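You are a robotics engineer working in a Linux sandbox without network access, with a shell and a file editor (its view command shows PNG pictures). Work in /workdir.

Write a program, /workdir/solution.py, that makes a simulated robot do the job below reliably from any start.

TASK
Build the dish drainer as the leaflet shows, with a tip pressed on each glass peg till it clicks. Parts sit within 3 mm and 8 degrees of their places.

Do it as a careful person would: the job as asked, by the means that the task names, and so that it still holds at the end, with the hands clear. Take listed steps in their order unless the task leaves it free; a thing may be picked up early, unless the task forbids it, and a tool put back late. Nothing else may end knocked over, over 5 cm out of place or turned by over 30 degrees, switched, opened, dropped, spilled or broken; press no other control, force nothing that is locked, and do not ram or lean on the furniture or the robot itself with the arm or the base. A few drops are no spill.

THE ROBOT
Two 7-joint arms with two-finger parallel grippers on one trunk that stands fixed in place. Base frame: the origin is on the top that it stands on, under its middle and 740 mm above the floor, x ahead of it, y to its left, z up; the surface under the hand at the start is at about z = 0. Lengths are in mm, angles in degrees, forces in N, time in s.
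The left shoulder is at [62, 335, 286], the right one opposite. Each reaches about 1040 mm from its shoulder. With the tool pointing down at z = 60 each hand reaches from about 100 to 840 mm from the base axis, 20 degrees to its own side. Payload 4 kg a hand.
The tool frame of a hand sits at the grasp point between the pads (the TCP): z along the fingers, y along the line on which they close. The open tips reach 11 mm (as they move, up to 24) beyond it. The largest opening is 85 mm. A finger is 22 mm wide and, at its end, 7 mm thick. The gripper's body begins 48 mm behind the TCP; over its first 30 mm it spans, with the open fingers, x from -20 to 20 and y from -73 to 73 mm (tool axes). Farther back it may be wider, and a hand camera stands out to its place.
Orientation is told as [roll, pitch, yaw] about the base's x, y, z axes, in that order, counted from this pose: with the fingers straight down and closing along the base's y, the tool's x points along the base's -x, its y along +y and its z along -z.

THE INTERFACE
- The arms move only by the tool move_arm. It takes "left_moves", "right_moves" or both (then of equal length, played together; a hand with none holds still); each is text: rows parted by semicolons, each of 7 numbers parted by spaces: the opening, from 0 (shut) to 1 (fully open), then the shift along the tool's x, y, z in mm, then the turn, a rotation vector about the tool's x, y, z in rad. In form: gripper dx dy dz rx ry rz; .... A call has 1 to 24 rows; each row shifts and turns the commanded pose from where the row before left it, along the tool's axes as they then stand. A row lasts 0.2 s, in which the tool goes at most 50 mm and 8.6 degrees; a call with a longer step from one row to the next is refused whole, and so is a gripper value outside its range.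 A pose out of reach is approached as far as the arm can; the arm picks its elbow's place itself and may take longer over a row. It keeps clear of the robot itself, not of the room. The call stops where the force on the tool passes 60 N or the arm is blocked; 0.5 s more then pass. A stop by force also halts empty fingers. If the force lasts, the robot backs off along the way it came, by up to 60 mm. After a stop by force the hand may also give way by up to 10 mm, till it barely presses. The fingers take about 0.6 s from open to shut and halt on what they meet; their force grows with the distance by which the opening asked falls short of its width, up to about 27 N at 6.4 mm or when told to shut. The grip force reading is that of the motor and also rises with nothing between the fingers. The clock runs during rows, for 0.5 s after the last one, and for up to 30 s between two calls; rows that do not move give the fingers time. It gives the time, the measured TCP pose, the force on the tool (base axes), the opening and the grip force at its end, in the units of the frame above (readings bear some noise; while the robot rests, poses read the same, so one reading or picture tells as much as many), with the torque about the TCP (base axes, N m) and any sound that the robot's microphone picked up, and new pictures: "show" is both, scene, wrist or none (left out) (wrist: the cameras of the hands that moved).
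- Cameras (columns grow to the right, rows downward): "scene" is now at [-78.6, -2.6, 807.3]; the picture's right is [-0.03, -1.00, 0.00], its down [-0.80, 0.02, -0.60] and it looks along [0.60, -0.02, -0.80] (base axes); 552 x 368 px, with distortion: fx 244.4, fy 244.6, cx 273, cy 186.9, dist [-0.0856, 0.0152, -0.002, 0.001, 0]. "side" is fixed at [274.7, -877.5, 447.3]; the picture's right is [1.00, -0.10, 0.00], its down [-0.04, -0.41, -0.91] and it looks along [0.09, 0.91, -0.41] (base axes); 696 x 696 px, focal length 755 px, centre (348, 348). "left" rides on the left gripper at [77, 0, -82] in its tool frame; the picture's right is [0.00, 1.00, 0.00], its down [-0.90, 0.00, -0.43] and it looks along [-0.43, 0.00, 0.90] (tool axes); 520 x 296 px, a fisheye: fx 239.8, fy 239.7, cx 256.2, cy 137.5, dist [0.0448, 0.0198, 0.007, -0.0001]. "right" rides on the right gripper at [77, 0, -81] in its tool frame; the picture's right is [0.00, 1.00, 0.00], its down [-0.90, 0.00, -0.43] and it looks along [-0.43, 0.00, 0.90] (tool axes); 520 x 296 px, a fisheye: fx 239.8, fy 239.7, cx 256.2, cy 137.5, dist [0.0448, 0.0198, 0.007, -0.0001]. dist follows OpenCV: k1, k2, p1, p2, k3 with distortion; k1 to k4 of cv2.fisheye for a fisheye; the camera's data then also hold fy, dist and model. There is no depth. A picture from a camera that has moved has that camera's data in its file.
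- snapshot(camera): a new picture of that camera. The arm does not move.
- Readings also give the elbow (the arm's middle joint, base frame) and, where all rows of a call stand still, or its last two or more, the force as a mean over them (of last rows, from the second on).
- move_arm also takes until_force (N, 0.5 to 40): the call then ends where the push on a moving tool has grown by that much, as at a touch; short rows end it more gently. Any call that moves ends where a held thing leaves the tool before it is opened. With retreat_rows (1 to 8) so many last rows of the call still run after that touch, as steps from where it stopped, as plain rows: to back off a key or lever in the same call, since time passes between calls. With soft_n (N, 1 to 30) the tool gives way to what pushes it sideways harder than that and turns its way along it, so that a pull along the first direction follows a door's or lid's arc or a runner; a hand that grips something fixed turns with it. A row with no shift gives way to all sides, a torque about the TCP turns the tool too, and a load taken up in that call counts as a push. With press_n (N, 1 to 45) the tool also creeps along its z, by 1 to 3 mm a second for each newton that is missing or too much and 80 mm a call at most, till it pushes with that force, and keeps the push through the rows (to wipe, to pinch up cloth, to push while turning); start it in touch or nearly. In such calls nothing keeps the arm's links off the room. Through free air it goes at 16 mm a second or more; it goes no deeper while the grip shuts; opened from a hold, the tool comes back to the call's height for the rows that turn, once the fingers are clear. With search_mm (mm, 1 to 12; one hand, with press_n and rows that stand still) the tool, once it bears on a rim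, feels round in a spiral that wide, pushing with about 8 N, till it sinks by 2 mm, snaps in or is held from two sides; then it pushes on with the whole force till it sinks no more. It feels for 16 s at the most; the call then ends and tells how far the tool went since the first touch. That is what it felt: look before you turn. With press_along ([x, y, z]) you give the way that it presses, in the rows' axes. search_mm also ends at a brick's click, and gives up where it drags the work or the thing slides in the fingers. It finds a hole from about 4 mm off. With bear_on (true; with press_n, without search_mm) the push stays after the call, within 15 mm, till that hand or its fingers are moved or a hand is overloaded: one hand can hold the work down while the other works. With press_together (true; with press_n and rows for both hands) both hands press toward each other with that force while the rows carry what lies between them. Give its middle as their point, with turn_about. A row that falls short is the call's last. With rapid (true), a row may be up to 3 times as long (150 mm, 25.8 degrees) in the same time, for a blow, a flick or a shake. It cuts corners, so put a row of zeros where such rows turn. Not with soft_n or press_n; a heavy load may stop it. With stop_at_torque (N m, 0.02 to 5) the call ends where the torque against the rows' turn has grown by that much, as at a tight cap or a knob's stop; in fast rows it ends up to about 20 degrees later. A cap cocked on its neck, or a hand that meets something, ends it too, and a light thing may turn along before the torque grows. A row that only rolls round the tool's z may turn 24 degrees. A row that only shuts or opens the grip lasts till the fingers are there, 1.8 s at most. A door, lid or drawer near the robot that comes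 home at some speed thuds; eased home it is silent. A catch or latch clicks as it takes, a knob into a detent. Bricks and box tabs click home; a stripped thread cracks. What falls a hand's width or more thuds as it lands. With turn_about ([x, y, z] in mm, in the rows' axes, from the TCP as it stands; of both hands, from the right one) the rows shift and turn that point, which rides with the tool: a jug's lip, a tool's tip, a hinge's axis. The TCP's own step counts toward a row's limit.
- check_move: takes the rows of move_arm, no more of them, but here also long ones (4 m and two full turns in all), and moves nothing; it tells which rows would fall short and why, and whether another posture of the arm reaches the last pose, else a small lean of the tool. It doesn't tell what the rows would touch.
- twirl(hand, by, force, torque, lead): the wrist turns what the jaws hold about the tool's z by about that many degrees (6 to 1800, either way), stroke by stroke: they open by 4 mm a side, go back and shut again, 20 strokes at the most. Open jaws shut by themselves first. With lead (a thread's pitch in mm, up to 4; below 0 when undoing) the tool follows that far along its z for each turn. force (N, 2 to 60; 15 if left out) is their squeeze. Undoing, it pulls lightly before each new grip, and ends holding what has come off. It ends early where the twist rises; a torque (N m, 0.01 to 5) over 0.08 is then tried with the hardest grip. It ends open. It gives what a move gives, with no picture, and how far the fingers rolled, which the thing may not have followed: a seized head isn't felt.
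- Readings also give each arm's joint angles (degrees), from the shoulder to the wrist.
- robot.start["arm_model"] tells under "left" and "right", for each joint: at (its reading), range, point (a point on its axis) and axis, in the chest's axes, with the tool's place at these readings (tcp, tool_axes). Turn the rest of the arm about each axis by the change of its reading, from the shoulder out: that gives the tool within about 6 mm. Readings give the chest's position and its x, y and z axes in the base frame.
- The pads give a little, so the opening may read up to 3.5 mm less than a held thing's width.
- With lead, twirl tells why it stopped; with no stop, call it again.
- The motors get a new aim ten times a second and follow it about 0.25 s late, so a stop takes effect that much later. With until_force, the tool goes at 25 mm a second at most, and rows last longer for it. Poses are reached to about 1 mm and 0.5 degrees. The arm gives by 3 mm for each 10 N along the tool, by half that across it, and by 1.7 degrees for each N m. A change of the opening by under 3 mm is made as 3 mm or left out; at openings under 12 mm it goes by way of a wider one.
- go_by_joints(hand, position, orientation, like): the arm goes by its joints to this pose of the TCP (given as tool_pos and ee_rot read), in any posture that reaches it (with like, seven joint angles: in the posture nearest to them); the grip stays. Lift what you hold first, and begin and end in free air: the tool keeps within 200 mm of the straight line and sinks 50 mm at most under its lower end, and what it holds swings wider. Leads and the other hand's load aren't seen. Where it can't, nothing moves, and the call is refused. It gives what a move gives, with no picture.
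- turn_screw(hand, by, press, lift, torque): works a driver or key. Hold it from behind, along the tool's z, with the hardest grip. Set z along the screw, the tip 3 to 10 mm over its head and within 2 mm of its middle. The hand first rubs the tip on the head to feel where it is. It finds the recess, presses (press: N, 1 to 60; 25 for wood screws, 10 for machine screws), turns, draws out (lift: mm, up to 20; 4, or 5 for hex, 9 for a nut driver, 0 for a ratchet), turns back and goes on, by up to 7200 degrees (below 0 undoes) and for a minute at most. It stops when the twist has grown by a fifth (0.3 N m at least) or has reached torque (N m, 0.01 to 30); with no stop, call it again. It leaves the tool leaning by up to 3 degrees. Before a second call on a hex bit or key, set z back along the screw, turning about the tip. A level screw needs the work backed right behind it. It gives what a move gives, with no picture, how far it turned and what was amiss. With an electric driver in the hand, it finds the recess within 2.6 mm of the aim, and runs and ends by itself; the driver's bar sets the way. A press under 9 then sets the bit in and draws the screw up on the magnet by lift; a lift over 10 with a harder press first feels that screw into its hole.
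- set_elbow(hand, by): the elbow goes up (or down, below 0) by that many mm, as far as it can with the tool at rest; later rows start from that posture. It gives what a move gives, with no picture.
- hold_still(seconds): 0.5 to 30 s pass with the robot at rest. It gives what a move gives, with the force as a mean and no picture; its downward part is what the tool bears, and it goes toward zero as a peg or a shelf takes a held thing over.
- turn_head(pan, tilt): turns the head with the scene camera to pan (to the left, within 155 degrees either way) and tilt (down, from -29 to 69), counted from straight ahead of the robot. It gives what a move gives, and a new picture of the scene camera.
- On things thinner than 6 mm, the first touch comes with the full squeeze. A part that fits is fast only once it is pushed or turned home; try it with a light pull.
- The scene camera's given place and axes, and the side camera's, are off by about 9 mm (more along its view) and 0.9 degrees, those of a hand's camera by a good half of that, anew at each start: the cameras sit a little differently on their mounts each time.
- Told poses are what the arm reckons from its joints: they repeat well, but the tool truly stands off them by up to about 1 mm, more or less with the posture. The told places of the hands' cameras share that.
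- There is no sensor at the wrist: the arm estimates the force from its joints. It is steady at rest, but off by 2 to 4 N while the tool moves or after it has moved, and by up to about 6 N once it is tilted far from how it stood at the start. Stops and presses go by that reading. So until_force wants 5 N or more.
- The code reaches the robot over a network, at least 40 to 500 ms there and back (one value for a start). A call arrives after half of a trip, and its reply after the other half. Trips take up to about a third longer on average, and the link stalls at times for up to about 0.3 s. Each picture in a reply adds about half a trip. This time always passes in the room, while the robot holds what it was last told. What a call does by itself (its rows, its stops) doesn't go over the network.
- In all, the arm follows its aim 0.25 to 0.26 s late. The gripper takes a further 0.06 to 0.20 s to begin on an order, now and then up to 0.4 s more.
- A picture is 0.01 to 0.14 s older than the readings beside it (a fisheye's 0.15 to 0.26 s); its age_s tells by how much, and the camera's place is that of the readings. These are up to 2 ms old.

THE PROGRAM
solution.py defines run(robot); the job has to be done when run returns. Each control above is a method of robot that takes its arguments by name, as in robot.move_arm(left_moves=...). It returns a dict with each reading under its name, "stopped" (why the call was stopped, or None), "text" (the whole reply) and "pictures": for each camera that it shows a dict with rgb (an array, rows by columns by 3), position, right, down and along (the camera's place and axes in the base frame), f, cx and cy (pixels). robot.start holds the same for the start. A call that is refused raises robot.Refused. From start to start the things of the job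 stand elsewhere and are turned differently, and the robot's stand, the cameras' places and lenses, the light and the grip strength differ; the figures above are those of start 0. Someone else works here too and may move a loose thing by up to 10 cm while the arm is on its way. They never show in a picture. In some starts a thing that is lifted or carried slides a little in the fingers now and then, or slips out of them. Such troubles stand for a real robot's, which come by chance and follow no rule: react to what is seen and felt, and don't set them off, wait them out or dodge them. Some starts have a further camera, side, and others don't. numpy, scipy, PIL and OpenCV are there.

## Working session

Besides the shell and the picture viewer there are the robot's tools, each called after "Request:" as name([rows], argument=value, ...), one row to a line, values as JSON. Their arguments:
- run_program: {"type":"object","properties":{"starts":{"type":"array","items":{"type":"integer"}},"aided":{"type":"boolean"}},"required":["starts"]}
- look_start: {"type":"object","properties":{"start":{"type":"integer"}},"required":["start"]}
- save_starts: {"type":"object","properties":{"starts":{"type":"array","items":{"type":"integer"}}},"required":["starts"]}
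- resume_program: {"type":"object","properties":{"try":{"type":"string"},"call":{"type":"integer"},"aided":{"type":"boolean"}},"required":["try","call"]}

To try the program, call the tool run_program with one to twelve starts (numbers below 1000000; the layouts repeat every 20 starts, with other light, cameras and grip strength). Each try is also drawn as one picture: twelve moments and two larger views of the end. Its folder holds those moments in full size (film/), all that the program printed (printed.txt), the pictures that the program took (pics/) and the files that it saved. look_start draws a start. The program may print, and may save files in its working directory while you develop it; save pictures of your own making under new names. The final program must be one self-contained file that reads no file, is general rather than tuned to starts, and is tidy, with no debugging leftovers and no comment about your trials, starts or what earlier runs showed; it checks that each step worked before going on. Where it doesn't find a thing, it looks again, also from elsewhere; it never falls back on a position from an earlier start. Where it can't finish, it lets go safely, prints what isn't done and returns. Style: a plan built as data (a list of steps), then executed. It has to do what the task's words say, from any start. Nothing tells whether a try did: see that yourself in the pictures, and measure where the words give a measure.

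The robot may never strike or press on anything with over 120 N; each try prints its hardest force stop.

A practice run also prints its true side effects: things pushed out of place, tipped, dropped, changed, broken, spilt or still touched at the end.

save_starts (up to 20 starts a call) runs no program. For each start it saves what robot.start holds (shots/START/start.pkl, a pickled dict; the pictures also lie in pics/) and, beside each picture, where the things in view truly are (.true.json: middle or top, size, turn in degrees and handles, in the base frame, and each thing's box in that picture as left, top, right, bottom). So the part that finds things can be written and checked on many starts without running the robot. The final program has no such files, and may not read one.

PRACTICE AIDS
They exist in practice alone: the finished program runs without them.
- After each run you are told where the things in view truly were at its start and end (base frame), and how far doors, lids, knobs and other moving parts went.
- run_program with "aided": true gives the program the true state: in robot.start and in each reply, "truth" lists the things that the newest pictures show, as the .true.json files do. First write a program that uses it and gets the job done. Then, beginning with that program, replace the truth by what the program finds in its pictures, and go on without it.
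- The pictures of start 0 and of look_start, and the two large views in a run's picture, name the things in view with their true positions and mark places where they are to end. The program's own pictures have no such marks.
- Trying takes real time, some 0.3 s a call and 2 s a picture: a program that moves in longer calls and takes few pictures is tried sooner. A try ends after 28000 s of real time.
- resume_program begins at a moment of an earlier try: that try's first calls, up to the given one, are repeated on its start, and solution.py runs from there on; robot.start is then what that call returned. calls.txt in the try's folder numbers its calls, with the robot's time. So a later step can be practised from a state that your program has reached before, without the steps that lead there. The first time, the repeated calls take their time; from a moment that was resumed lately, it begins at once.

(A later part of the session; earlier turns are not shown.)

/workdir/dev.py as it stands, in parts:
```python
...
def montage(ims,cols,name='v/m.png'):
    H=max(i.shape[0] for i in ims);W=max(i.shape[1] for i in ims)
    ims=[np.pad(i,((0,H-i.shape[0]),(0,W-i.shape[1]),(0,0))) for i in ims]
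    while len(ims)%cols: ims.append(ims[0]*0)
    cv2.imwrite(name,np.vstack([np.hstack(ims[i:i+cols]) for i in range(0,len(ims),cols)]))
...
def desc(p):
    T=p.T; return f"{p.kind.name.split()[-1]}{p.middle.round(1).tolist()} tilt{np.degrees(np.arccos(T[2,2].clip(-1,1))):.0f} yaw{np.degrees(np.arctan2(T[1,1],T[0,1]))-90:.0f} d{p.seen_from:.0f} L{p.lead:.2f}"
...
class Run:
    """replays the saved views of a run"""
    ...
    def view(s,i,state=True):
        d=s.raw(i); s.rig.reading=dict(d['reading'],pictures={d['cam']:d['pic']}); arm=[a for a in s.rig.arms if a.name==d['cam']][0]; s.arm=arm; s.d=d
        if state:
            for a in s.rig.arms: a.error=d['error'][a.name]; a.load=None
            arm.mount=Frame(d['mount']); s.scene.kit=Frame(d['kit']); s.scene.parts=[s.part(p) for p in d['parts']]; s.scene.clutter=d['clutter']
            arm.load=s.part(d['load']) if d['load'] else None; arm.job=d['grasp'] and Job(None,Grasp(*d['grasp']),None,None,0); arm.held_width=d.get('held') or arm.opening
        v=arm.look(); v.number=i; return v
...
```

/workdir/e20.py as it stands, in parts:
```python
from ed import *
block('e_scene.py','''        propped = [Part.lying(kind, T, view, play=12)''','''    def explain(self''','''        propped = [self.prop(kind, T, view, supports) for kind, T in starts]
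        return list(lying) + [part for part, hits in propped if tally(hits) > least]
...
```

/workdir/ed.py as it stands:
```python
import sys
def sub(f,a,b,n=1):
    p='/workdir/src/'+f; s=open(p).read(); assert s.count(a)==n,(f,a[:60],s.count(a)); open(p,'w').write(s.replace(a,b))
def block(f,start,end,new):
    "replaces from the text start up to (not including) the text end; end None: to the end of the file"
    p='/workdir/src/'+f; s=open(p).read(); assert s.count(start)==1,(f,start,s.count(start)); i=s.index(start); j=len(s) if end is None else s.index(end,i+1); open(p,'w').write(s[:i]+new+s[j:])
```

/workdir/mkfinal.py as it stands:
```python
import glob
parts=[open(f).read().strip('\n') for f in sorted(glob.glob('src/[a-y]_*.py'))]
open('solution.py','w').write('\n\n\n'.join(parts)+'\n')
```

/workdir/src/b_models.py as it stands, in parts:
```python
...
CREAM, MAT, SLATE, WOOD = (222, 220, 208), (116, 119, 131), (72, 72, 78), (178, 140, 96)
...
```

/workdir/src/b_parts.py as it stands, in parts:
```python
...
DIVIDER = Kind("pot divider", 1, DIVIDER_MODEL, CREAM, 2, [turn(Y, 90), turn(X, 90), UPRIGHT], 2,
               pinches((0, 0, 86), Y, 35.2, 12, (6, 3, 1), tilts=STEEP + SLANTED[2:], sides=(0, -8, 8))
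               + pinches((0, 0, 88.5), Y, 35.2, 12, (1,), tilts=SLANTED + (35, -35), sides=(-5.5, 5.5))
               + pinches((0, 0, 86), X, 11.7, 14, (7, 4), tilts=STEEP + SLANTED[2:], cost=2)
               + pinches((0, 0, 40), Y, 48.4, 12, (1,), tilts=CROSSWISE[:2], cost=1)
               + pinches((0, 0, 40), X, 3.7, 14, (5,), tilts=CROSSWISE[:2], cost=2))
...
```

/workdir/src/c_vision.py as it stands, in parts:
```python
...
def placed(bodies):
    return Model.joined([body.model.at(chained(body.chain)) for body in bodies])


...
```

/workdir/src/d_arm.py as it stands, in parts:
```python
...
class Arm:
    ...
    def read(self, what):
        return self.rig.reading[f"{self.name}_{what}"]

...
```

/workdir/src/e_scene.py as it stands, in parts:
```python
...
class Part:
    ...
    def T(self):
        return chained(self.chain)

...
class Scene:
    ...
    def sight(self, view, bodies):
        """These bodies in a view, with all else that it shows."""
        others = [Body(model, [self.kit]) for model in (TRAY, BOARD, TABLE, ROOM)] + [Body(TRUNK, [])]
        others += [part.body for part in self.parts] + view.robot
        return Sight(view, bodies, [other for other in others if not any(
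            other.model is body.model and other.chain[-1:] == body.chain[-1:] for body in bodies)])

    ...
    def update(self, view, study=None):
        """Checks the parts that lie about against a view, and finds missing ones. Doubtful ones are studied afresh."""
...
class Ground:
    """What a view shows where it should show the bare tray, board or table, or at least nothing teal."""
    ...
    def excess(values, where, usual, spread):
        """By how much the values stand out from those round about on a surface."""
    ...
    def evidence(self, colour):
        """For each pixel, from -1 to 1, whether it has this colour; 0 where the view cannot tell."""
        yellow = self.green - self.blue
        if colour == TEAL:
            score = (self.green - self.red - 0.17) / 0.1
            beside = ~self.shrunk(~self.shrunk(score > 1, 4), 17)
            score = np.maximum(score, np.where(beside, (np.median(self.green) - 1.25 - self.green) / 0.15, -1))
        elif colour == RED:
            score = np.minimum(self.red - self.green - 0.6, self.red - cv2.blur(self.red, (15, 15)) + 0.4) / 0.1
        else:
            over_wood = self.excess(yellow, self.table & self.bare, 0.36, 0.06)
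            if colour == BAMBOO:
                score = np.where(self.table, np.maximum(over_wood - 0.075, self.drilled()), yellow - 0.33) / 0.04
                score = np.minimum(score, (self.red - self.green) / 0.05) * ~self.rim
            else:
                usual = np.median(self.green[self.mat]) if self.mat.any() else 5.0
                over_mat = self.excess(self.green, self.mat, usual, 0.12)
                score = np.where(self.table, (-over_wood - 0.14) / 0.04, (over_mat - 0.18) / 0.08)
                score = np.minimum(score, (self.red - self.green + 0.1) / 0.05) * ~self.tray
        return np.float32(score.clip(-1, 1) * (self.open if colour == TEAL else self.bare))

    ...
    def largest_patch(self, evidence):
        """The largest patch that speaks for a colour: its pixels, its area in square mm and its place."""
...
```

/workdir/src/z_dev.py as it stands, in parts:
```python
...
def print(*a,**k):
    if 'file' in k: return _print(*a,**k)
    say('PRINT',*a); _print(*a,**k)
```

Request:
run_program(starts=[60,62,72,75,67,78], aided=true)

```text
start 60: the program ran to its end; ended at 320 s after 124 calls; force stops 0; side effects: none; picture: runs/025_start60/film.png
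truly, at the start (base frame, mm): bamboo rail middle [180.0, 143.0, 11.0], turned 85.0 degrees; bamboo rail middle [292.0, 308.0, 22.0], turned -90.0 degrees; plate hoop middle [415.0, 392.0, 60.0], turned -90.0 degrees; plate hoop middle [415.0, 358.0, 60.0], turned -90.0 degrees; plate hoop middle [415.0, 324.0, 60.0], turned -90.0 degrees; plate hoop middle [415.0, 290.0, 60.0], turned -90.0 degrees; plate hoop middle [415.0, 256.0, 60.0], turned -90.0 degrees; plate hoop middle [415.0, 222.0, 60.0], turned -90.0 degrees; glass peg middle [463.0, -190.0, 60.0], turned -90.0 degrees; glass peg middle [463.0, -237.0, 60.0], turned -90.0 degrees; glass peg middle [463.0, -284.0, 60.0], turned -90.0 degrees; glass peg middle [463.0, -331.0, 60.0], turned -90.0 degrees; glass peg middle [463.0, -378.0, 60.0], turned -90.0 degrees; cutlery pot middle [372.0, -249.0, 50.0], turned -94.0 degrees; pot divider middle [358.0, -335.0, 58.0], turned -90.0 degrees; peg tip middle [239.0, -427.0, 8.0], turned 2.0 degrees
truly, at the end (base frame, mm): bamboo rail middle [180.0, 143.0, 11.0], turned 85.0 degrees; bamboo rail middle [292.0, 308.0, 22.0], turned -90.0 degrees; plate hoop middle [415.0, 392.0, 60.0], turned -90.0 degrees; plate hoop middle [415.0, 358.0, 60.0], turned -90.0 degrees; plate hoop middle [415.0, 324.0, 60.0], turned -90.0 degrees; plate hoop middle [415.0, 290.0, 60.0], turned -90.0 degrees; plate hoop middle [415.0, 256.0, 60.0], turned -90.0 degrees; plate hoop middle [415.0, 222.0, 60.0], turned -90.0 degrees; glass peg middle [463.0, -190.0, 60.0], turned -90.0 degrees; glass peg middle [463.0, -237.0, 60.0], turned -90.0 degrees; glass peg middle [463.0, -284.0, 60.0], turned -90.0 degrees; glass peg middle [463.0, -331.0, 60.0], turned -90.0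 degrees; glass peg middle [463.0, -378.0, 60.0], turned -90.0 degrees; cutlery pot middle [355.0, -102.0, 60.0], turned -90.0 degrees; pot divider middle [356.0, -102.0, 72.0], turned -90.0 degrees; peg tip middle [239.0, -427.0, 8.0], turned 2.0 degrees
divider: dropped
RESULT True

start 62: the program ran to its end; ended at 240 s after 90 calls; force stops 0; side effects: none; picture: runs/025_start62/film.png
truly, at the start (base frame, mm): bamboo rail middle [100.0, 199.0, 18.0], turned -12.0 degrees; bamboo rail middle [242.0, 308.0, 22.0], turned -90.0 degrees; plate hoop middle [365.0, 392.0, 60.0], turned -90.0 degrees; plate hoop middle [365.0, 358.0, 60.0], turned -90.0 degrees; plate hoop middle [365.0, 324.0, 60.0], turned -90.0 degrees; plate hoop middle [365.0, 290.0, 60.0], turned -90.0 degrees; plate hoop middle [365.0, 256.0, 60.0], turned -90.0 degrees; plate hoop middle [365.0, 222.0, 60.0], turned -90.0 degrees; glass peg middle [413.0, -190.0, 60.0], turned -90.0 degrees; glass peg middle [413.0, -237.0, 60.0], turned -90.0 degrees; glass peg middle [413.0, -284.0, 60.0], turned -90.0 degrees; glass peg middle [413.0, -331.0, 60.0], turned -90.0 degrees; glass peg middle [413.0, -378.0, 60.0], turned -90.0 degrees; cutlery pot middle [295.0, -221.0, 50.0], turned 177.0 degrees; pot divider middle [308.0, -335.0, 58.0], turned -90.0 degrees; peg tip middle [192.0, -14.0, 21.0], turned 66.0 degrees
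truly, at the end (base frame, mm): bamboo rail middle [100.0, 199.0, 18.0], turned -12.0 degrees; bamboo rail middle [242.0, 308.0, 22.0], turned -90.0 degrees; plate hoop middle [365.0, 392.0, 60.0], turned -90.0 degrees; plate hoop middle [365.0, 358.0, 60.0], turned -90.0 degrees; plate hoop middle [365.0, 324.0, 60.0], turned -90.0 degrees; plate hoop middle [365.0, 290.0, 60.0], turned -90.0 degrees; plate hoop middle [365.0, 256.0, 60.0], turned -90.0 degrees; plate hoop middle [365.0, 222.0, 60.0], turned -90.0 degrees; glass peg middle [413.0, -190.0, 60.0], turned -90.0 degrees; glass peg middle [413.0, -237.0, 60.0], turned -90.0 degrees; glass peg middle [413.0, -284.0, 60.0], turned -90.0 degrees; glass peg middle [413.0, -331.0, 60.0], turned -90.0 degrees; glass peg middle [413.0, -378.0, 60.0], turned -90.0 degrees; cutlery pot middle [305.0, -103.0, 60.0], turned -90.0 degrees; pot divider middle [303.0, -227.0, 58.0], turned -90.0 degrees; peg tip middle [192.0, -14.0, 21.0], turned 66.0 degrees
divider: dropped
RESULT False

start 72: the program ran to its end; ended at 302 s after 121 calls; force stops 0; side effects: none; picture: runs/025_start72/film.png
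truly, at the start (base frame, mm): bamboo rail middle [182.0, 155.0, 19.0], turned 46.0 degrees; bamboo rail middle [292.0, 158.0, 22.0], turned -90.0 degrees; plate hoop middle [415.0, 242.0, 60.0], turned -90.0 degrees; plate hoop middle [415.0, 208.0, 60.0], turned -90.0 degrees; plate hoop middle [415.0, 174.0, 60.0], turned -90.0 degrees; plate hoop middle [415.0, 140.0, 60.0], turned -90.0 degrees; plate hoop middle [415.0, 106.0, 60.0], turned -90.0 degrees; plate hoop middle [415.0, 72.0, 60.0], turned -90.0 degrees; glass peg middle [463.0, -340.0, 60.0], turned -90.0 degrees; glass peg middle [463.0, -387.0, 60.0], turned -90.0 degrees; glass peg middle [463.0, -434.0, 60.0], turned -90.0 degrees; glass peg middle [463.0, -481.0, 60.0], turned -90.0 degrees; glass peg middle [463.0, -528.0, 60.0], turned -90.0 degrees; cutlery pot middle [305.0, -452.0, 50.0], turned 7.0 degrees; pot divider middle [358.0, -485.0, 58.0], turned -90.0 degrees; peg tip middle [158.0, -372.0, 10.0], turned -169.0 degrees
truly, at the end (base frame, mm): bamboo rail middle [182.0, 155.0, 19.0], turned 46.0 degrees; bamboo rail middle [292.0, 158.0, 22.0], turned -90.0 degrees; plate hoop middle [415.0, 242.0, 60.0], turned -90.0 degrees; plate hoop middle [415.0, 208.0, 60.0], turned -90.0 degrees; plate hoop middle [415.0, 174.0, 60.0], turned -90.0 degrees; plate hoop middle [415.0, 140.0, 60.0], turned -90.0 degrees; plate hoop middle [415.0, 106.0, 60.0], turned -90.0 degrees; plate hoop middle [415.0, 72.0, 60.0], turned -90.0 degrees; glass peg middle [463.0, -340.0, 60.0], turned -90.0 degrees; glass peg middle [463.0, -387.0, 60.0], turned -90.0 degrees; glass peg middle [463.0, -434.0, 60.0], turned -90.0 degrees; glass peg middle [463.0, -481.0, 60.0], turned -90.0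 degrees; glass peg middle [463.0, -528.0, 60.0], turned -90.0 degrees; cutlery pot middle [356.0, -252.0, 60.0], turned 89.0 degrees; pot divider middle [356.0, -252.0, 72.0], turned -90.0 degrees; peg tip middle [158.0, -372.0, 10.0], turned -169.0 degrees
divider: dropped
RESULT True

start 75: the program ran to its end; ended at 250 s after 87 calls; force stops 0; side effects: none; picture: runs/025_start75/film.png
truly, at the start (base frame, mm): bamboo rail middle [193.0, 360.0, 19.0], turned -119.0 degrees; bamboo rail middle [315.0, 478.0, 22.0], turned 99.0 degrees; plate hoop middle [415.0, 492.0, 60.0], turned -90.0 degrees; plate hoop middle [415.0, 458.0, 60.0], turned -90.0 degrees; plate hoop middle [415.0, 424.0, 60.0], turned -90.0 degrees; plate hoop middle [415.0, 390.0, 60.0], turned -90.0 degrees; plate hoop middle [415.0, 356.0, 60.0], turned -90.0 degrees; plate hoop middle [415.0, 322.0, 60.0], turned -90.0 degrees; glass peg middle [463.0, -90.0, 60.0], turned -90.0 degrees; glass peg middle [463.0, -137.0, 60.0], turned -90.0 degrees; glass peg middle [463.0, -184.0, 60.0], turned -90.0 degrees; glass peg middle [463.0, -231.0, 60.0], turned -90.0 degrees; glass peg middle [463.0, -278.0, 60.0], turned -90.0 degrees; cutlery pot middle [381.0, -161.0, 50.0], turned -91.0 degrees; pot divider middle [358.0, -235.0, 58.0], turned -90.0 degrees; peg tip middle [175.0, -14.0, 10.0], turned 125.0 degrees
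truly, at the end (base frame, mm): bamboo rail middle [193.0, 360.0, 19.0], turned -119.0 degrees; bamboo rail middle [315.0, 478.0, 22.0], turned 99.0 degrees; plate hoop middle [415.0, 492.0, 60.0], turned -90.0 degrees; plate hoop middle [415.0, 458.0, 60.0], turned -90.0 degrees; plate hoop middle [415.0, 424.0, 60.0], turned -90.0 degrees; plate hoop middle [415.0, 390.0, 60.0], turned -90.0 degrees; plate hoop middle [415.0, 356.0, 60.0], turned -90.0 degrees; plate hoop middle [415.0, 322.0, 60.0], turned -90.0 degrees; glass peg middle [463.0, -90.0, 60.0], turned -90.0 degrees; glass peg middle [463.0, -137.0, 60.0], turned -90.0 degrees; glass peg middle [463.0, -184.0, 60.0], turned -90.0 degrees; glass peg middle [463.0, -231.0, 60.0], turned -90.0 degrees; glass peg middle [463.0, -278.0, 60.0], turned -90.0 degrees; cutlery pot middle [355.0, -2.0, 60.0], turned -90.0 degrees; pot divider middle [325.0, -159.0, 58.0], turned -90.0 degrees; peg tip middle [175.0, -14.0, 10.0], turned 125.0 degrees
divider: dropped
RESULT False

start 67: the program ran to its end; ended at 249 s after 88 calls; force stops 0; side effects: none; picture: runs/025_start67/film.png
truly, at the start (base frame, mm): bamboo rail middle [196.0, 384.0, 22.0], turned -84.0 degrees; bamboo rail middle [247.0, 433.0, 22.0], turned -89.0 degrees; plate hoop middle [365.0, 442.0, 60.0], turned -90.0 degrees; plate hoop middle [365.0, 408.0, 60.0], turned -90.0 degrees; plate hoop middle [365.0, 374.0, 60.0], turned -90.0 degrees; plate hoop middle [365.0, 340.0, 60.0], turned -90.0 degrees; plate hoop middle [365.0, 306.0, 60.0], turned -90.0 degrees; plate hoop middle [365.0, 272.0, 60.0], turned -90.0 degrees; glass peg middle [413.0, -140.0, 60.0], turned -90.0 degrees; glass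 peg middle [413.0, -187.0, 60.0], turned -90.0 degrees; glass peg middle [413.0, -234.0, 60.0], turned -90.0 degrees; glass peg middle [413.0, -281.0, 60.0], turned -90.0 degrees; glass peg middle [413.0, -328.0, 60.0], turned -90.0 degrees; cutlery pot middle [240.0, -378.0, 47.0], turned -35.0 degrees; pot divider middle [308.0, -285.0, 58.0], turned -90.0 degrees; peg tip middle [104.0, 143.0, 10.0], turned -47.0 degrees
truly, at the end (base frame, mm): bamboo rail middle [196.0, 384.0, 22.0], turned -84.0 degrees; bamboo rail middle [247.0, 433.0, 22.0], turned -89.0 degrees; plate hoop middle [365.0, 442.0, 60.0], turned -90.0 degrees; plate hoop middle [365.0, 408.0, 60.0], turned -90.0 degrees; plate hoop middle [365.0, 374.0, 60.0], turned -90.0 degrees; plate hoop middle [365.0, 340.0, 60.0], turned -90.0 degrees; plate hoop middle [365.0, 306.0, 60.0], turned -90.0 degrees; plate hoop middle [365.0, 272.0, 60.0], turned -90.0 degrees; glass peg middle [413.0, -140.0, 60.0], turned -90.0 degrees; glass peg middle [413.0, -187.0, 60.0], turned -90.0 degrees; glass peg middle [413.0, -234.0, 60.0], turned -90.0 degrees; glass peg middle [413.0, -281.0, 60.0], turned -90.0 degrees; glass peg middle [413.0, -328.0, 60.0], turned -90.0 degrees; cutlery pot middle [305.0, -52.0, 60.0], turned -90.0 degrees; pot divider middle [272.0, -193.0, 58.0], turned -91.0 degrees; peg tip middle [104.0, 143.0, 10.0], turned -47.0 degrees
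divider: dropped
RESULT False

start 78: the program ran to its end; ended at 371 s after 110 calls; force stops 0; side effects: none; picture: runs/025_start78/film.png
truly, at the start (base frame, mm): bamboo rail middle [169.0, 576.0, 17.0], turned -67.0 degrees; bamboo rail middle [292.0, 558.0, 22.0], turned -90.0 degrees; plate hoop middle [415.0, 642.0, 60.0], turned -90.0 degrees; plate hoop middle [415.0, 607.0, 60.0], turned -90.0 degrees; plate hoop middle [415.0, 573.0, 60.0], turned -90.0 degrees; plate hoop middle [415.0, 539.0, 60.0], turned -90.0 degrees; plate hoop middle [415.0, 505.0, 60.0], turned -90.0 degrees; plate hoop middle [415.0, 471.0, 60.0], turned -90.0 degrees; glass peg middle [463.0, 60.0, 60.0], turned -90.0 degrees; glass peg middle [463.0, 13.0, 60.0], turned -90.0 degrees; glass peg middle [463.0, -34.0, 60.0], turned -90.0 degrees; glass peg middle [463.0, -81.0, 60.0], turned -90.0 degrees; glass peg middle [463.0, -128.0, 60.0], turned -90.0 degrees; cutlery pot middle [291.0, 9.0, 50.0], turned 57.0 degrees; pot divider middle [358.0, -85.0, 58.0], turned -90.0 degrees; peg tip middle [218.0, 192.0, 21.0], turned -4.0 degrees
truly, at the end (base frame, mm): bamboo rail middle [169.0, 576.0, 17.0], turned -67.0 degrees; bamboo rail middle [292.0, 558.0, 22.0], turned -90.0 degrees; plate hoop middle [415.0, 641.0, 60.0], turned -90.0 degrees; plate hoop middle [415.0, 607.0, 60.0], turned -90.0 degrees; plate hoop middle [415.0, 573.0, 60.0], turned -90.0 degrees; plate hoop middle [415.0, 539.0, 60.0], turned -90.0 degrees; plate hoop middle [415.0, 505.0, 60.0], turned -90.0 degrees; plate hoop middle [415.0, 471.0, 60.0], turned -90.0 degrees; glass peg middle [463.0, 60.0, 60.0], turned -90.0 degrees; glass peg middle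 [465.0, 13.0, 60.0], turned -90.0 degrees; glass peg middle [463.0, -34.0, 60.0], turned -90.0 degrees; glass peg middle [463.0, -81.0, 60.0], turned -90.0 degrees; glass peg middle [463.0, -128.0, 60.0], turned -90.0 degrees; cutlery pot middle [355.0, 148.0, 60.0], turned 90.0 degrees; pot divider middle [411.0, 8.0, 25.0], turned -89.0 degrees; peg tip middle [218.0, 192.0, 21.0], turned -4.0 degrees
divider: dropped
divider: no hand gets at a pot divider
divider: no hand gets at a pot divider
divider: things are not as they were last seen round the pot divider
divider: no hand gets at a pot divider
divider: no hand gets at a pot divider
divider: things are not as they were last seen round the pot divider
divider: no hand gets at a pot divider
RESULT False
```

```bash
cd /workdir && for s in 62 75 67 78 60 72; do echo "=== $s"; sed -n '/DROP/,$p' runs/025_start$s/log.txt | grep -v "job.*dinf" | grep -v "   mv " | cut -c1-190 | head -34; done
```

```text
=== 62
[175s c61 r326 p41] DROP [ 305. -227.   96.]
[180s c65 r335 p41] PRINT divider: dropped
[234s c89 r425 p49] search done; missing ['pot divider']
[234s c89 r425 p49] PRINT RESULT False
=== 75
[185s c60 r337 p41] DROP [ 326. -159.   97.]
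[191s c64 r346 p41] PRINT divider: dropped
[239s c84 r424 p46]   FORGET tip[281.6, -117.8, 21.6] tilt0 yaw0 d388 L0.08
[239s c84 r425 p47]   view 22 (0.6s) -tip[281.6, -117.8, 21.6] tilt0 yaw0 d388 L0.08;
[244s c86 r434 p49]   view 23 (2.2s) +tip[281.4, -117.2, 21.6] tilt0 yaw-0 d335 L0.07;
[244s c86 r434 p49] search done; missing ['pot divider']
[244s c86 r434 p49] PRINT RESULT False
=== 67
[187s c64 r351 p40] DROP [ 273. -192.   96.]
[194s c68 r361 p40] PRINT divider: dropped
[248s c88 r444 p50] search done; missing ['pot divider']
[248s c88 r444 p50] PRINT RESULT False
=== 78
[176s c56 r335 p40] DROP [365.   8.  96.]
[182s c60 r344 p40] PRINT divider: dropped
[188s c63 r354 p42]   view 15 (1.1s) +divider[411.4, 8.8, 24.3] tilt77 yaw0 d268 L0.45;
[188s c63 r354 p42]     truth divider[411, 8, 25]t75
[188s c63 r354 p42] search done; missing []
[188s c63 r354 p42] job 0.1s divider[411.4, 8.8, 24.3] tilt77 yaw0 d268 L0.45 None
[188s c63 r360 p46] job 0.3s divider[411.4, 8.8, 24.3] tilt77 yaw0 d268 L0.45 None
[188s c63 r361 p47] job 0.3s divider[411.4, 8.8, 24.3] tilt77 yaw0 d268 L0.45 None
[188s c63 r367 p53] job 0.0s divider[411.4, 8.8, 24.3] tilt77 yaw0 d268 L0.45 None
[188s c63 r367 p54] job 0.0s divider[411.4, 8.8, 24.3] tilt77 yaw0 d268 L0.45 None
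[188s c63 r367 p54] PRINT divider: no hand gets at a pot divider
[211s c66 r395 p55]   view 16 (0.8s)
[211s c66 r395 p55] job 0.1s divider[411.3, 8.7, 24.7] tilt75 yaw0 d182 L0.47 None
[211s c66 r399 p59] job 0.3s divider[411.3, 8.7, 24.7] tilt75 yaw0 d182 L0.47 None
[211s c66 r400 p60] job 0.3s divider[411.3, 8.7, 24.7] tilt75 yaw0 d182 L0.47 None
[211s c66 r406 p66] job 0.0s divider[411.3, 8.7, 24.7] tilt75 yaw0 d182 L0.47 None
[211s c66 r407 p66] job 0.0s divider[411.3, 8.7, 24.7] tilt75 yaw0 d182 L0.47 None
[211s c66 r407 p66] PRINT divider: no hand gets at a pot divider
[239s c73 r439 p67]   view 17 (0.5s)
[247s c77 r447 p68]   view 18 (0.8s)
[254s c80 r458 p71]   view 19 (2.5s) -divider[410.8, 7.9, 24.3] tilt76 yaw1 d261 L-2.15; +divider[412.5, 7.8, 24.1] tilt99 yaw-179 d261 L0.22;
[254s c80 r459 p71] job 0.5s divider[412.5, 7.8, 24.1] tilt99 yaw-179 d261 L0.22 left g50 cost3.58 pick tilt54 cam1 place tilt46 cam-0
[268s c85 r473 p71]   FORGET divider[412.5, 7.8, 24.1] tilt99 yaw-179 d261 L0.22
[268s c85 r474 p72]   view 20 (1.1s) -divider[412.5, 7.8, 24.1] tilt99 yaw-179 d261 L0.22; +divider[409.7, 7.5, 24.3] tilt77 yaw1 d185 L1.24;
[268s c85 r474 p72] PRINT divider: things are not as they were last seen round the pot divider
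[268s c85 r474 p72] job 0.1s divider[409.7, 7.5, 24.3] tilt77 yaw1 d185 L1.24 None
[268s c85 r479 p77] job 0.3s divider[409.7, 7.5, 24.3] tilt77 yaw1 d185 L1.24 None
[268s c85 r479 p78] job 0.3s divider[409.7, 7.5, 24.3] tilt77 yaw1 d185 L1.24 None
[268s c85 r485 p84] job 0.0s divider[409.7, 7.5, 24.3] tilt77 yaw1 d185 L1.24 None
[268s c85 r486 p84] job 0.0s divider[409.7, 7.5, 24.3] tilt77 yaw1 d185 L1.24 None
[268s c85 r486 p84] PRINT divider: no hand gets at a pot divider
[295s c91 r515 p85]   view 21 (1.0s) -divider[410.0, 8.7, 24.6] tilt75 yaw1 d190 L0.00; +divider[410.0, 8.7, 24.6] tilt75 yaw1 d191 L0.52;
[295s c91 r515 p86] job 0.1s divider[410.0, 8.7, 24.6] tilt75 yaw1 d191 L0.52 None
[295s c91 r520 p90] job 0.3s divider[410.0, 8.7, 24.6] tilt75 yaw1 d191 L0.52 None
=== 60
[172s c58 r295 p39] DROP [ 319. -250.   97.]
[178s c62 r303 p39] PRINT divider: dropped
[183s c65 r311 p41]   view 15 (1.0s) +divider[370.5, -249.1, 16.0] tilt87 yaw1 d247 L0.54;
[183s c65 r311 p41]     truth divider[370, -250, 15]t87
[183s c65 r311 p41] search done; missing []
[183s c65 r312 p41] job 0.1s divider[370.5, -249.1, 16.0] tilt87 yaw1 d247 L0.54 None
[183s c65 r321 p49] job 0.8s divider[370.5, -249.1, 16.0] tilt87 yaw1 d247 L0.54 left g95 cost3.63 pick tilt3 cam1 place tilt0 cam-0
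[207s c71 r348 p50]   view 16 (1.1s)
[216s c75 r364 p50]   taken w 48.8 load [-0.1  0.   0.   0.   0.   0. ]
[216s c75 r364 p50]   SET_DOWN [ 99. -67.  26.]
[224s c79 r379 p51]   align 17 load [-0.1  0.  -0.   0.1 -0.2  0.2] tool [-0.1 -0.1 -0.5] ok 0.74 TRUE[0.7 0.4 0.8]
[227s c80 r384 p51]     ! move_arm stopped in row 13 (left hand): the force on the tool changed by as much as was asked; the commanded pose now lies on the row's line, as far along as the to
[238s c88 r399 p52]   view 18 (0.7s) -tip[184.9, -109.8, 10.5] tilt0 yaw0 d162 L0.01; +tip[184.9, -109.8, 10.5] tilt0 yaw0 d162 L0.35;
[238s c88 r399 p52]     truth divider[106, -68, 4]t87
[247s c92 r409 p52]   view 19 (0.3s)
[259s c96 r422 p53]   view 20 (1.2s)
[259s c96 r423 p54] job 0.3s divider[106.1, -68.1, 5.4] tilt90 yaw-181 d188 L0.00 left g66 cost2.79 pick tilt35 cam180 place tilt55 cam-180
[267s c101 r432 p55]   view 21 (1.1s)
[277s c105 r441 p55]   taken w 35.9 load [-0.4  0.   0.1  0.   0.1  0. ]
[287s c110 r455 p56]   align 22 load [-0.3  0.2  0.2  0.  -0.   0. ] tool [-0.6  0.4 -0.2] ok 0.90 TRUE[ 1.6 -1.7  0. ]
[290s c112 r460 p56]   align 23 load [-0.4  0.1 -0.1  0.2  0.3 -0.1] tool [-0.2  0.   0.1] ok 0.82 TRUE[ 1.5 -1.5  0.5]
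[312s c121 r517 p57]   misfit divider [24] [0.1 1.3] 0.91
[312s c121 r517 p57] PRINT RESULT True
=== 72
[172s c61 r295 p40] DROP [ 317. -359.   96.]
[178s c65 r303 p40] PRINT divider: dropped
[200s c77 r343 p45]   view 20 (0.7s) +divider[571.2, -376.5, 47.1] tilt0 yaw-269 d254 L-0.17;
[200s c77 r343 p45] search done; missing []
[206s c79 r351 p45]   FORGET divider[571.2, -376.5, 47.1] tilt0 yaw-269 d254 L-0.17
[206s c79 r352 p46]   view 21 (0.9s) -divider[571.2, -376.5, 47.1] tilt0 yaw-269 d254 L-0.17;
[232s c86 r389 p49]   view 24 (0.8s) +divider[316.9, -360.1, 57.9] tilt0 yaw-3 d239 L0.43;
[232s c86 r389 p49] search done; missing []
[232s c86 r389 p49] job 0.1s divider[316.9, -360.1, 57.9] tilt0 yaw-3 d239 L0.43 right g0 cost1.07 pick tilt0 cam-3 place tilt1 cam0
[242s c89 r402 p50]   view 25 (0.4s)
[250s c93 r414 p50]   taken w 36.1 load [-0.6  0.   0.2  0.   0.1  0. ]
[255s c97 r422 p51]   align 26 load [-0.7 -0.6  0.4 -0.6  0.4 -0.2] tool [ 0.1 -0.2 -0.1] ok 0.75 TRUE[ 0.3  0.2 -0. ]
[258s c99 r427 p51]   align 27 load [-0.7  0.2 -0.8  0.2  0.6  0. ] tool [ 0.4 -0.4 -0.5] ok 0.75 TRUE[0.2 0.1 0.8]
[265s c103 r439 p52]   align 28 load [-0.   0.2  0.   0.2 -0.  -0. ] tool [-0.2 -0.2  0.3] ok 0.73 TRUE[0.6 0.7 0.3]
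[269s c105 r444 p52]   gauge [-0.5  0.   1.2]
[271s c107 r449 p53]   align 29 load [-0.  -0.  -0.6  0.   0.2 -0.1] tool [0.2 0.3 0.2] ok 0.78 TRUE[0.1 0.8 0.6]
[278s c111 r459 p53]   align 30 load [-0.   0.   0.4 -0.  -0.1 -0.2] tool [ 0.1 -0.1  0.1] ok 0.75 TRUE[ 0.7  0.5 -0. ]
[298s c120 r502 p54]   misfit divider [31] [0.2 0.7] 0.88
[298s c120 r502 p54] PRINT RESULT True
```

```bash
cd /workdir && export OMP_NUM_THREADS=1 OPENBLAS_NUM_THREADS=1; cat > t68.py <<'E'
exec(open('dev.py').read())
ims=[]
for run,first,P in (('025_start62',14,(303,-227,58)),('025_start75',16,(325,-159,58)),('025_start67',15,(272,-193,58))):
    R=Run(run); print(run,R.n)
    for i in range(R.n-8,R.n-4):
        v=R.view(i); g=Ground(v,placed(R.scene.sight(v,[]).others)); ev=g.evidence(CREAM); patch,area,spot=g.largest_patch(ev)
        print(i,'dist',np.linalg.norm(v.T[:3,3]-P).round(),'eye',(v.T[:3,3]-P).round(),'area',round(area),spot is not None and spot.round())
        im=v.rgb[:,:,::-1].copy(); c=cv2.findContours(np.uint8(ev>0),cv2.RETR_LIST,cv2.CHAIN_APPROX_NONE)[0]; cv2.drawContours(im,c,-1,(255,0,255),1); ims.append(np.ascontiguousarray(im[::-1,::-1]))
montage(ims,3)
E
python3 t68.py
```

```text
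025_start62 23
15 dist 241.0 eye [143.  -2. 194.] area 2119 [ 247. -515.   30.]
16 dist 209.0 eye [  57. -131.  153.] area 295 [ 268. -184.   30.]
17 dist 330.0 eye [ 206. -121.  228.] area 1032 [ 440. -558.   30.]
18 dist 326.0 eye [-29. 231. 228.] area 105 [ 303. -237.   30.]
025_start75 24
16 dist 232.0 eye [ 32.  -7. 229.] area 1964 [ 471. -444.   30.]
17 dist 305.0 eye [-128.  154.  230.] area 3812 [ 294. -402.   30.]
18 dist 326.0 eye [231.  -7. 230.] area 1311 [ 478. -453.   30.]
19 dist 460.0 eye [ -71. -425.  160.] area 626 [ 250. -438.   30.]
025_start67 23
15 dist 230.0 eye [116. -84. 181.] area 569 [ 435. -504.   30.]
16 dist 238.0 eye [137.  21. 193.] area 801 [ 201. -201.   30.]
17 dist 203.0 eye [ 64.  -1. 193.] area 974 [ 239. -193.   30.]
18 dist 332.0 eye [241. -19. 228.] area 804 [ 443. -501.   30.]
```

View /workdir/v/m.png

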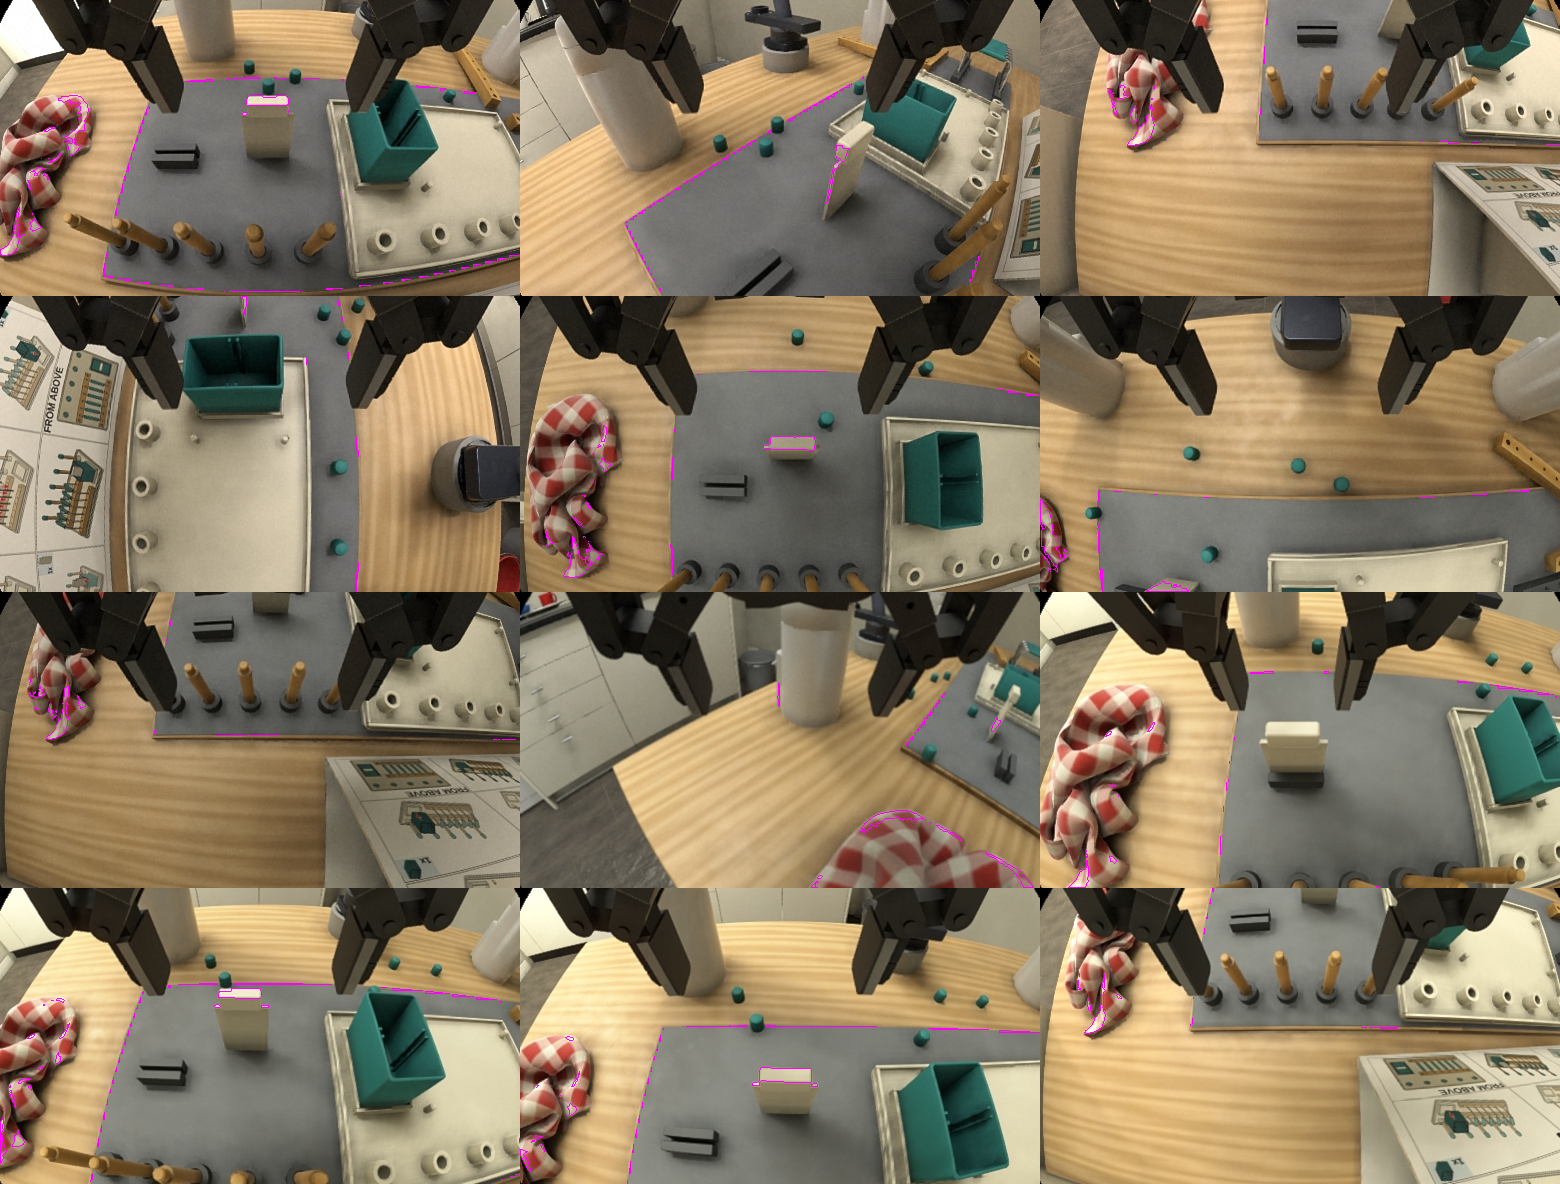

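```bash
cd /workdir && export OMP_NUM_THREADS=1 OPENBLAS_NUM_THREADS=1; cat > e1.py <<'E'
from ed import *
sub('e_scene.py','''                usual = np.median(self.green[self.mat]) if self.mat.any() else 5.0
                over_mat = self.excess(self.green, self.mat, usual, 0.12)
                score = np.where(self.table, (-over_wood - 0.14) / 0.04, (over_mat - 0.18) / 0.08)
''','''                lighter, warmer = (self.excess(layer, self.mat, np.median(layer[self.mat]) if self.mat.any() else 0, by)
                                   for layer, by in ((self.green, 0.12), (yellow, 0.04)))
                over_mat = np.maximum((lighter - 0.18) / 0.08, np.minimum(warmer - 0.1, 0.36 - warmer) / 0.04)
                score = np.where(self.table, (-over_wood - 0.14) / 0.04, over_mat)
''')
E
PYTHONPATH=. python3 e1.py; awk 'length>120' src/[a-y]_*.py; cat > t68.py <<'E'
exec(open('dev.py').read())
ims=[]
for run,first,P in (('025_start62',14,(303,-227,58)),('025_start75',16,(325,-159,58)),('025_start67',15,(272,-193,58)),('025_start60',0,(370,-250,15))):
    R=Run(run); print(run,R.n)
    for i in range(R.n-8,R.n-5) if first else (15,16,19):
        v=R.view(i); R.scene.parts=[p for p in R.scene.parts if p.kind is not DIVIDER]; g=Ground(v,placed(R.scene.sight(v,[]).others)); ev=g.evidence(CREAM); patch,area,spot=g.largest_patch(ev)
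        R.scene.hints=[]; R.scene.update(v)
        print(i,'dist',np.linalg.norm(v.T[:3,3]-P).round(),'area',round(area),spot is not None and spot.round(),[desc(p) for p in R.scene.parts if p.kind is DIVIDER],[(h.spot.round(),round(h.weight,2)) for h in R.scene.hints])
        im=v.rgb[:,:,::-1].copy(); c=cv2.findContours(np.uint8(ev>0),cv2.RETR_LIST,cv2.CHAIN_APPROX_NONE)[0]; cv2.drawContours(im,c,-1,(255,0,255),1); ims.append(np.ascontiguousarray(im[::-1,::-1]))
montage(ims,3)
E
python3 t68.py | sed 's/np.float64//g;s/array//g'
```

```text
025_start62 23
15 dist 241.0 area 4824 [ 273. -228.   30.] ['divider[302.5, -227.3, 57.8] tilt0 yaw0 d242 L0.50'] []
16 dist 209.0 area 2066 [ 291. -212.   30.] ['divider[302.5, -227.8, 57.6] tilt0 yaw0 d209 L0.62'] []
17 dist 330.0 area 1032 [ 440. -558.   30.] [] [(([ 440., -558.,   30.]), (0.52)), (([ 303., -243.,   30.]), (0.33))]
025_start75 24
16 dist 232.0 area 1964 [ 471. -444.   30.] ['divider[324.7, -159.3, 58.4] tilt0 yaw-0 d231 L0.59'] [(([ 471., -444.,   30.]), (0.98))]
17 dist 305.0 area 3812 [ 294. -402.   30.] [] [(([ 294., -402.,   30.]), 1), (([ 325., -164.,   30.]), (0.58))]
18 dist 326.0 area 1311 [ 478. -453.   30.] [] [(([ 478., -453.,   30.]), (0.66)), (([ 333., -159.,   30.]), (0.34))]
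025_start67 23
15 dist 230.0 area 3467 [ 285. -286.   30.] ['divider[308.5, -284.0, 57.8] tilt1 yaw-0 d0 L1.00'] []
16 dist 238.0 area 4635 [ 243. -197.   30.] ['divider[271.8, -192.9, 57.9] tilt1 yaw-0 d238 L0.56'] []
17 dist 203.0 area 3003 [ 255. -193.   30.] ['divider[272.0, -192.6, 57.9] tilt0 yaw-2 d203 L0.56'] []
025_start60 25
15 dist 248.0 area 4530 [ 377. -251.   30.] ['divider[370.5, -249.1, 16.0] tilt87 yaw1 d247 L0.54'] []
16 dist 162.0 area 3462 [ 376. -250.   30.] [] [(([ 376., -250.,   30.]), 1)]
19 dist 321.0 area 573 [ 72. -85.  30.] [] [(([ 72., -85.,  30.]), (0.29))]
```

View /workdir/v/m.png

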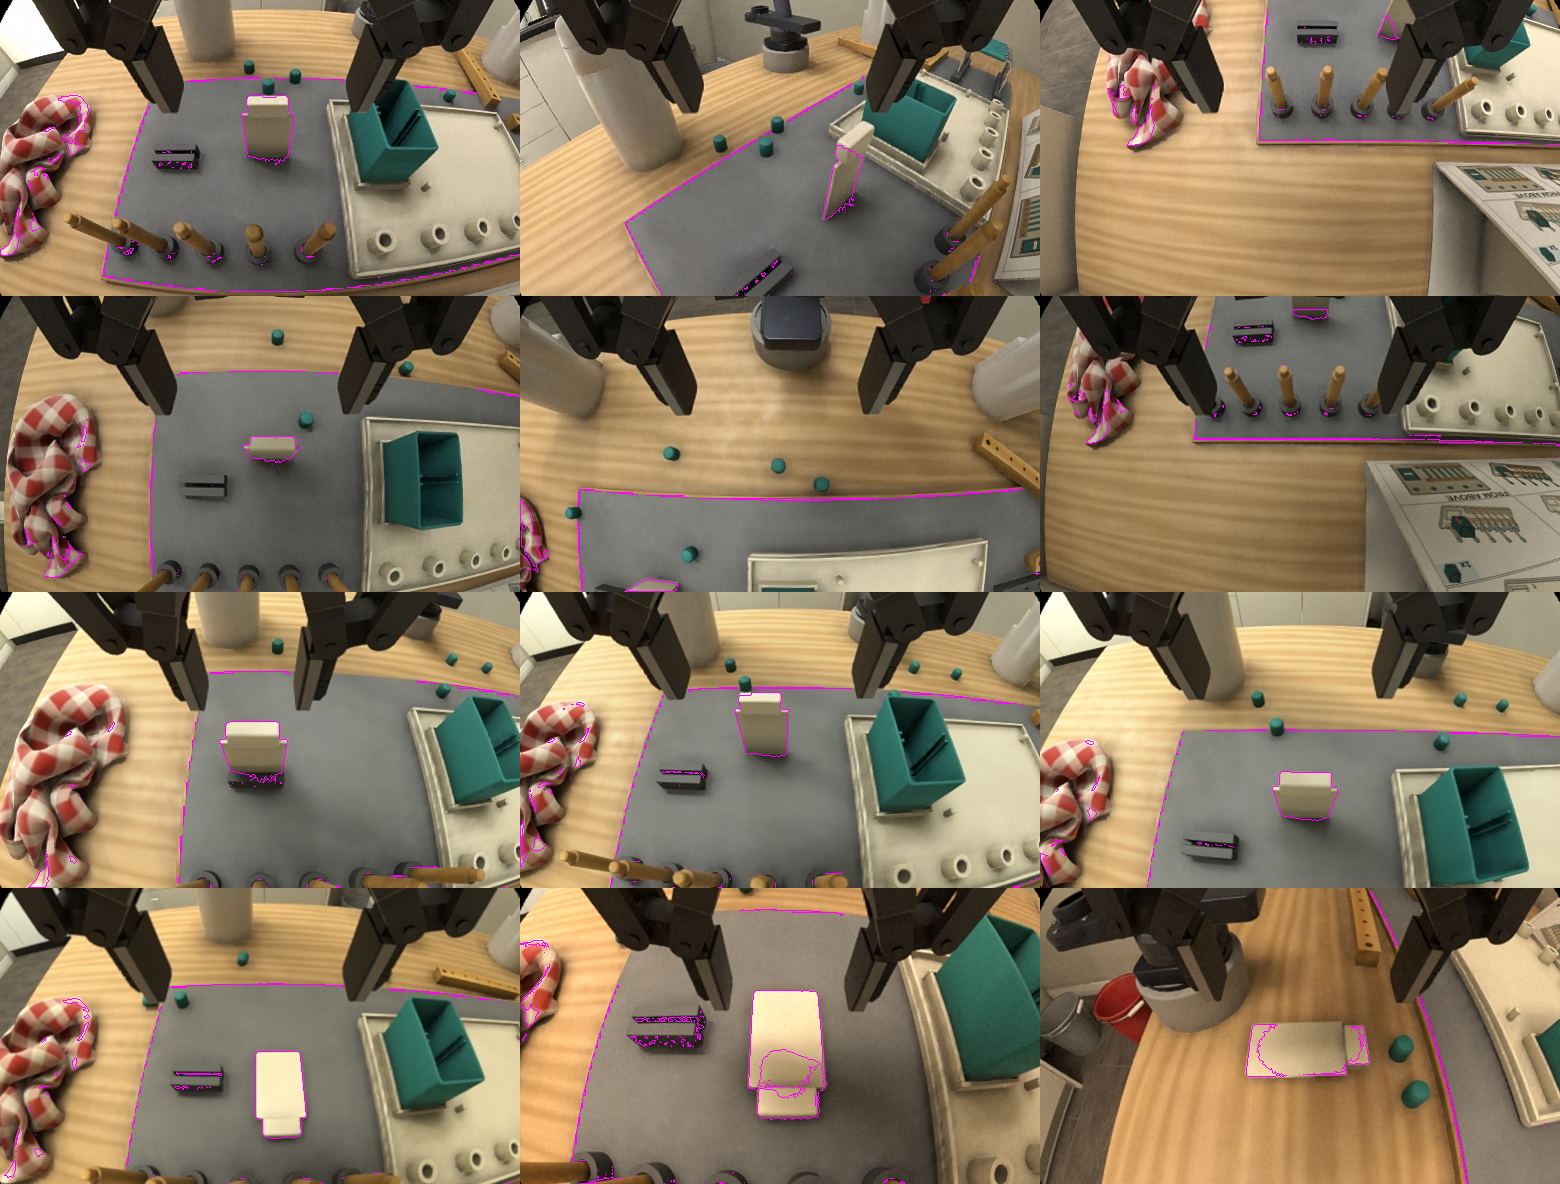

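```bash
cd /workdir && export OMP_NUM_THREADS=1 OPENBLAS_NUM_THREADS=1; cat > e1.py <<'E'
from ed import *
sub('e_scene.py','0.36 - warmer) / 0.04)','0.52 - warmer) / 0.04)')
E
PYTHONPATH=. python3 e1.py; python3 t68.py | sed 's/np.float64//g;s/array//g' | cut -c1-150; cp -r src bak/src_m; python3 mkfinal.py; awk 'length>120' solution.py; python3 -m pyflakes solution.py 2>&1 | head; python3 -c "
import ast,re
s=open('solution.py').read(); t=ast.parse(s)
names={n.name for n in ast.walk(t) if isinstance(n,(ast.FunctionDef,ast.ClassDef))}|{x.id for n in t.body if isinstance(n,ast.Assign) for tg in n.targets for x in ast.walk(tg) if isinstance(x,ast.Name)}
print([n for n in names if len(re.findall(r'\b'+n+r'\b',s))<2]); exec(compile(s,'s','exec')); print('ok',len(s.splitlines()))"; head -30 solution.py; cp solution.py bak/final_b.py
```

```text
025_start62 23
15 dist 241.0 area 4824 [ 273. -228.   30.] ['divider[302.5, -227.3, 57.8] tilt0 yaw0 d242 L0.50'] []
16 dist 209.0 area 2066 [ 291. -212.   30.] ['divider[302.5, -227.8, 57.6] tilt0 yaw0 d209 L0.62'] []
17 dist 330.0 area 1032 [ 440. -558.   30.] [] [(([ 440., -558.,   30.]), (0.52)), (([ 303., -243.,   30.]), (0.33))]
025_start75 24
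16 dist 232.0 area 1964 [ 471. -444.   30.] ['divider[324.7, -159.3, 58.4] tilt0 yaw-0 d231 L0.59'] [(([ 471., -444.,   30.]), (0.98))]
17 dist 305.0 area 3812 [ 294. -402.   30.] [] [(([ 294., -402.,   30.]), 1), (([ 325., -164.,   30.]), (0.58))]
18 dist 326.0 area 1311 [ 478. -453.   30.] [] [(([ 478., -453.,   30.]), (0.66)), (([ 333., -159.,   30.]), (0.34))]
025_start67 23
15 dist 230.0 area 3467 [ 285. -286.   30.] ['divider[308.5, -284.0, 57.8] tilt1 yaw-0 d0 L1.00'] []
16 dist 238.0 area 4635 [ 243. -197.   30.] ['divider[271.8, -192.9, 57.9] tilt1 yaw-0 d238 L0.56'] []
17 dist 203.0 area 3003 [ 255. -193.   30.] ['divider[272.0, -192.6, 57.9] tilt0 yaw-2 d203 L0.56'] []
025_start60 25
15 dist 248.0 area 4530 [ 377. -251.   30.] ['divider[370.5, -249.1, 16.0] tilt87 yaw1 d247 L0.54'] []
16 dist 162.0 area 3462 [ 376. -250.   30.] [] [(([ 376., -250.,   30.]), 1)]
19 dist 321.0 area 980 [ 196. -118.   30.] [] [(([ 196., -118.,   30.]), (0.49)), (([ 72., -85.,  30.]), (0.29))]
python3.13: No module named pyflakes
['run']
ok 2328
"""Builds the dish drainer: pegs, their tips, rails, hoops, pot and divider, in the leaflet's order.

PLAN lists the steps. For each one a part is found by matching its model to the cameras' pictures, taken by the hand
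that has it easiest, felt into its slot and then seen to be seated; a step that fails is tried again.
"""
import itertools
from collections import namedtuple

import cv2
import numpy as np
from scipy.optimize import linprog
from scipy.spatial.transform import Rotation

# ---------------------------------------------------------------- poses (4 x 4, mm)

X, Y, Z = np.eye(3)


def unit(v):
    v = np.asarray(v, float)
    return v / (np.linalg.norm(v, axis=-1, keepdims=True) + 1e-12)


def pose(at=(0, 0, 0), axes=np.eye(3)):
    T = np.eye(4)
    T[:3, :3], T[:3, 3] = axes, at
    return T


def shift(x=0.0, y=0.0, z=0.0):
```

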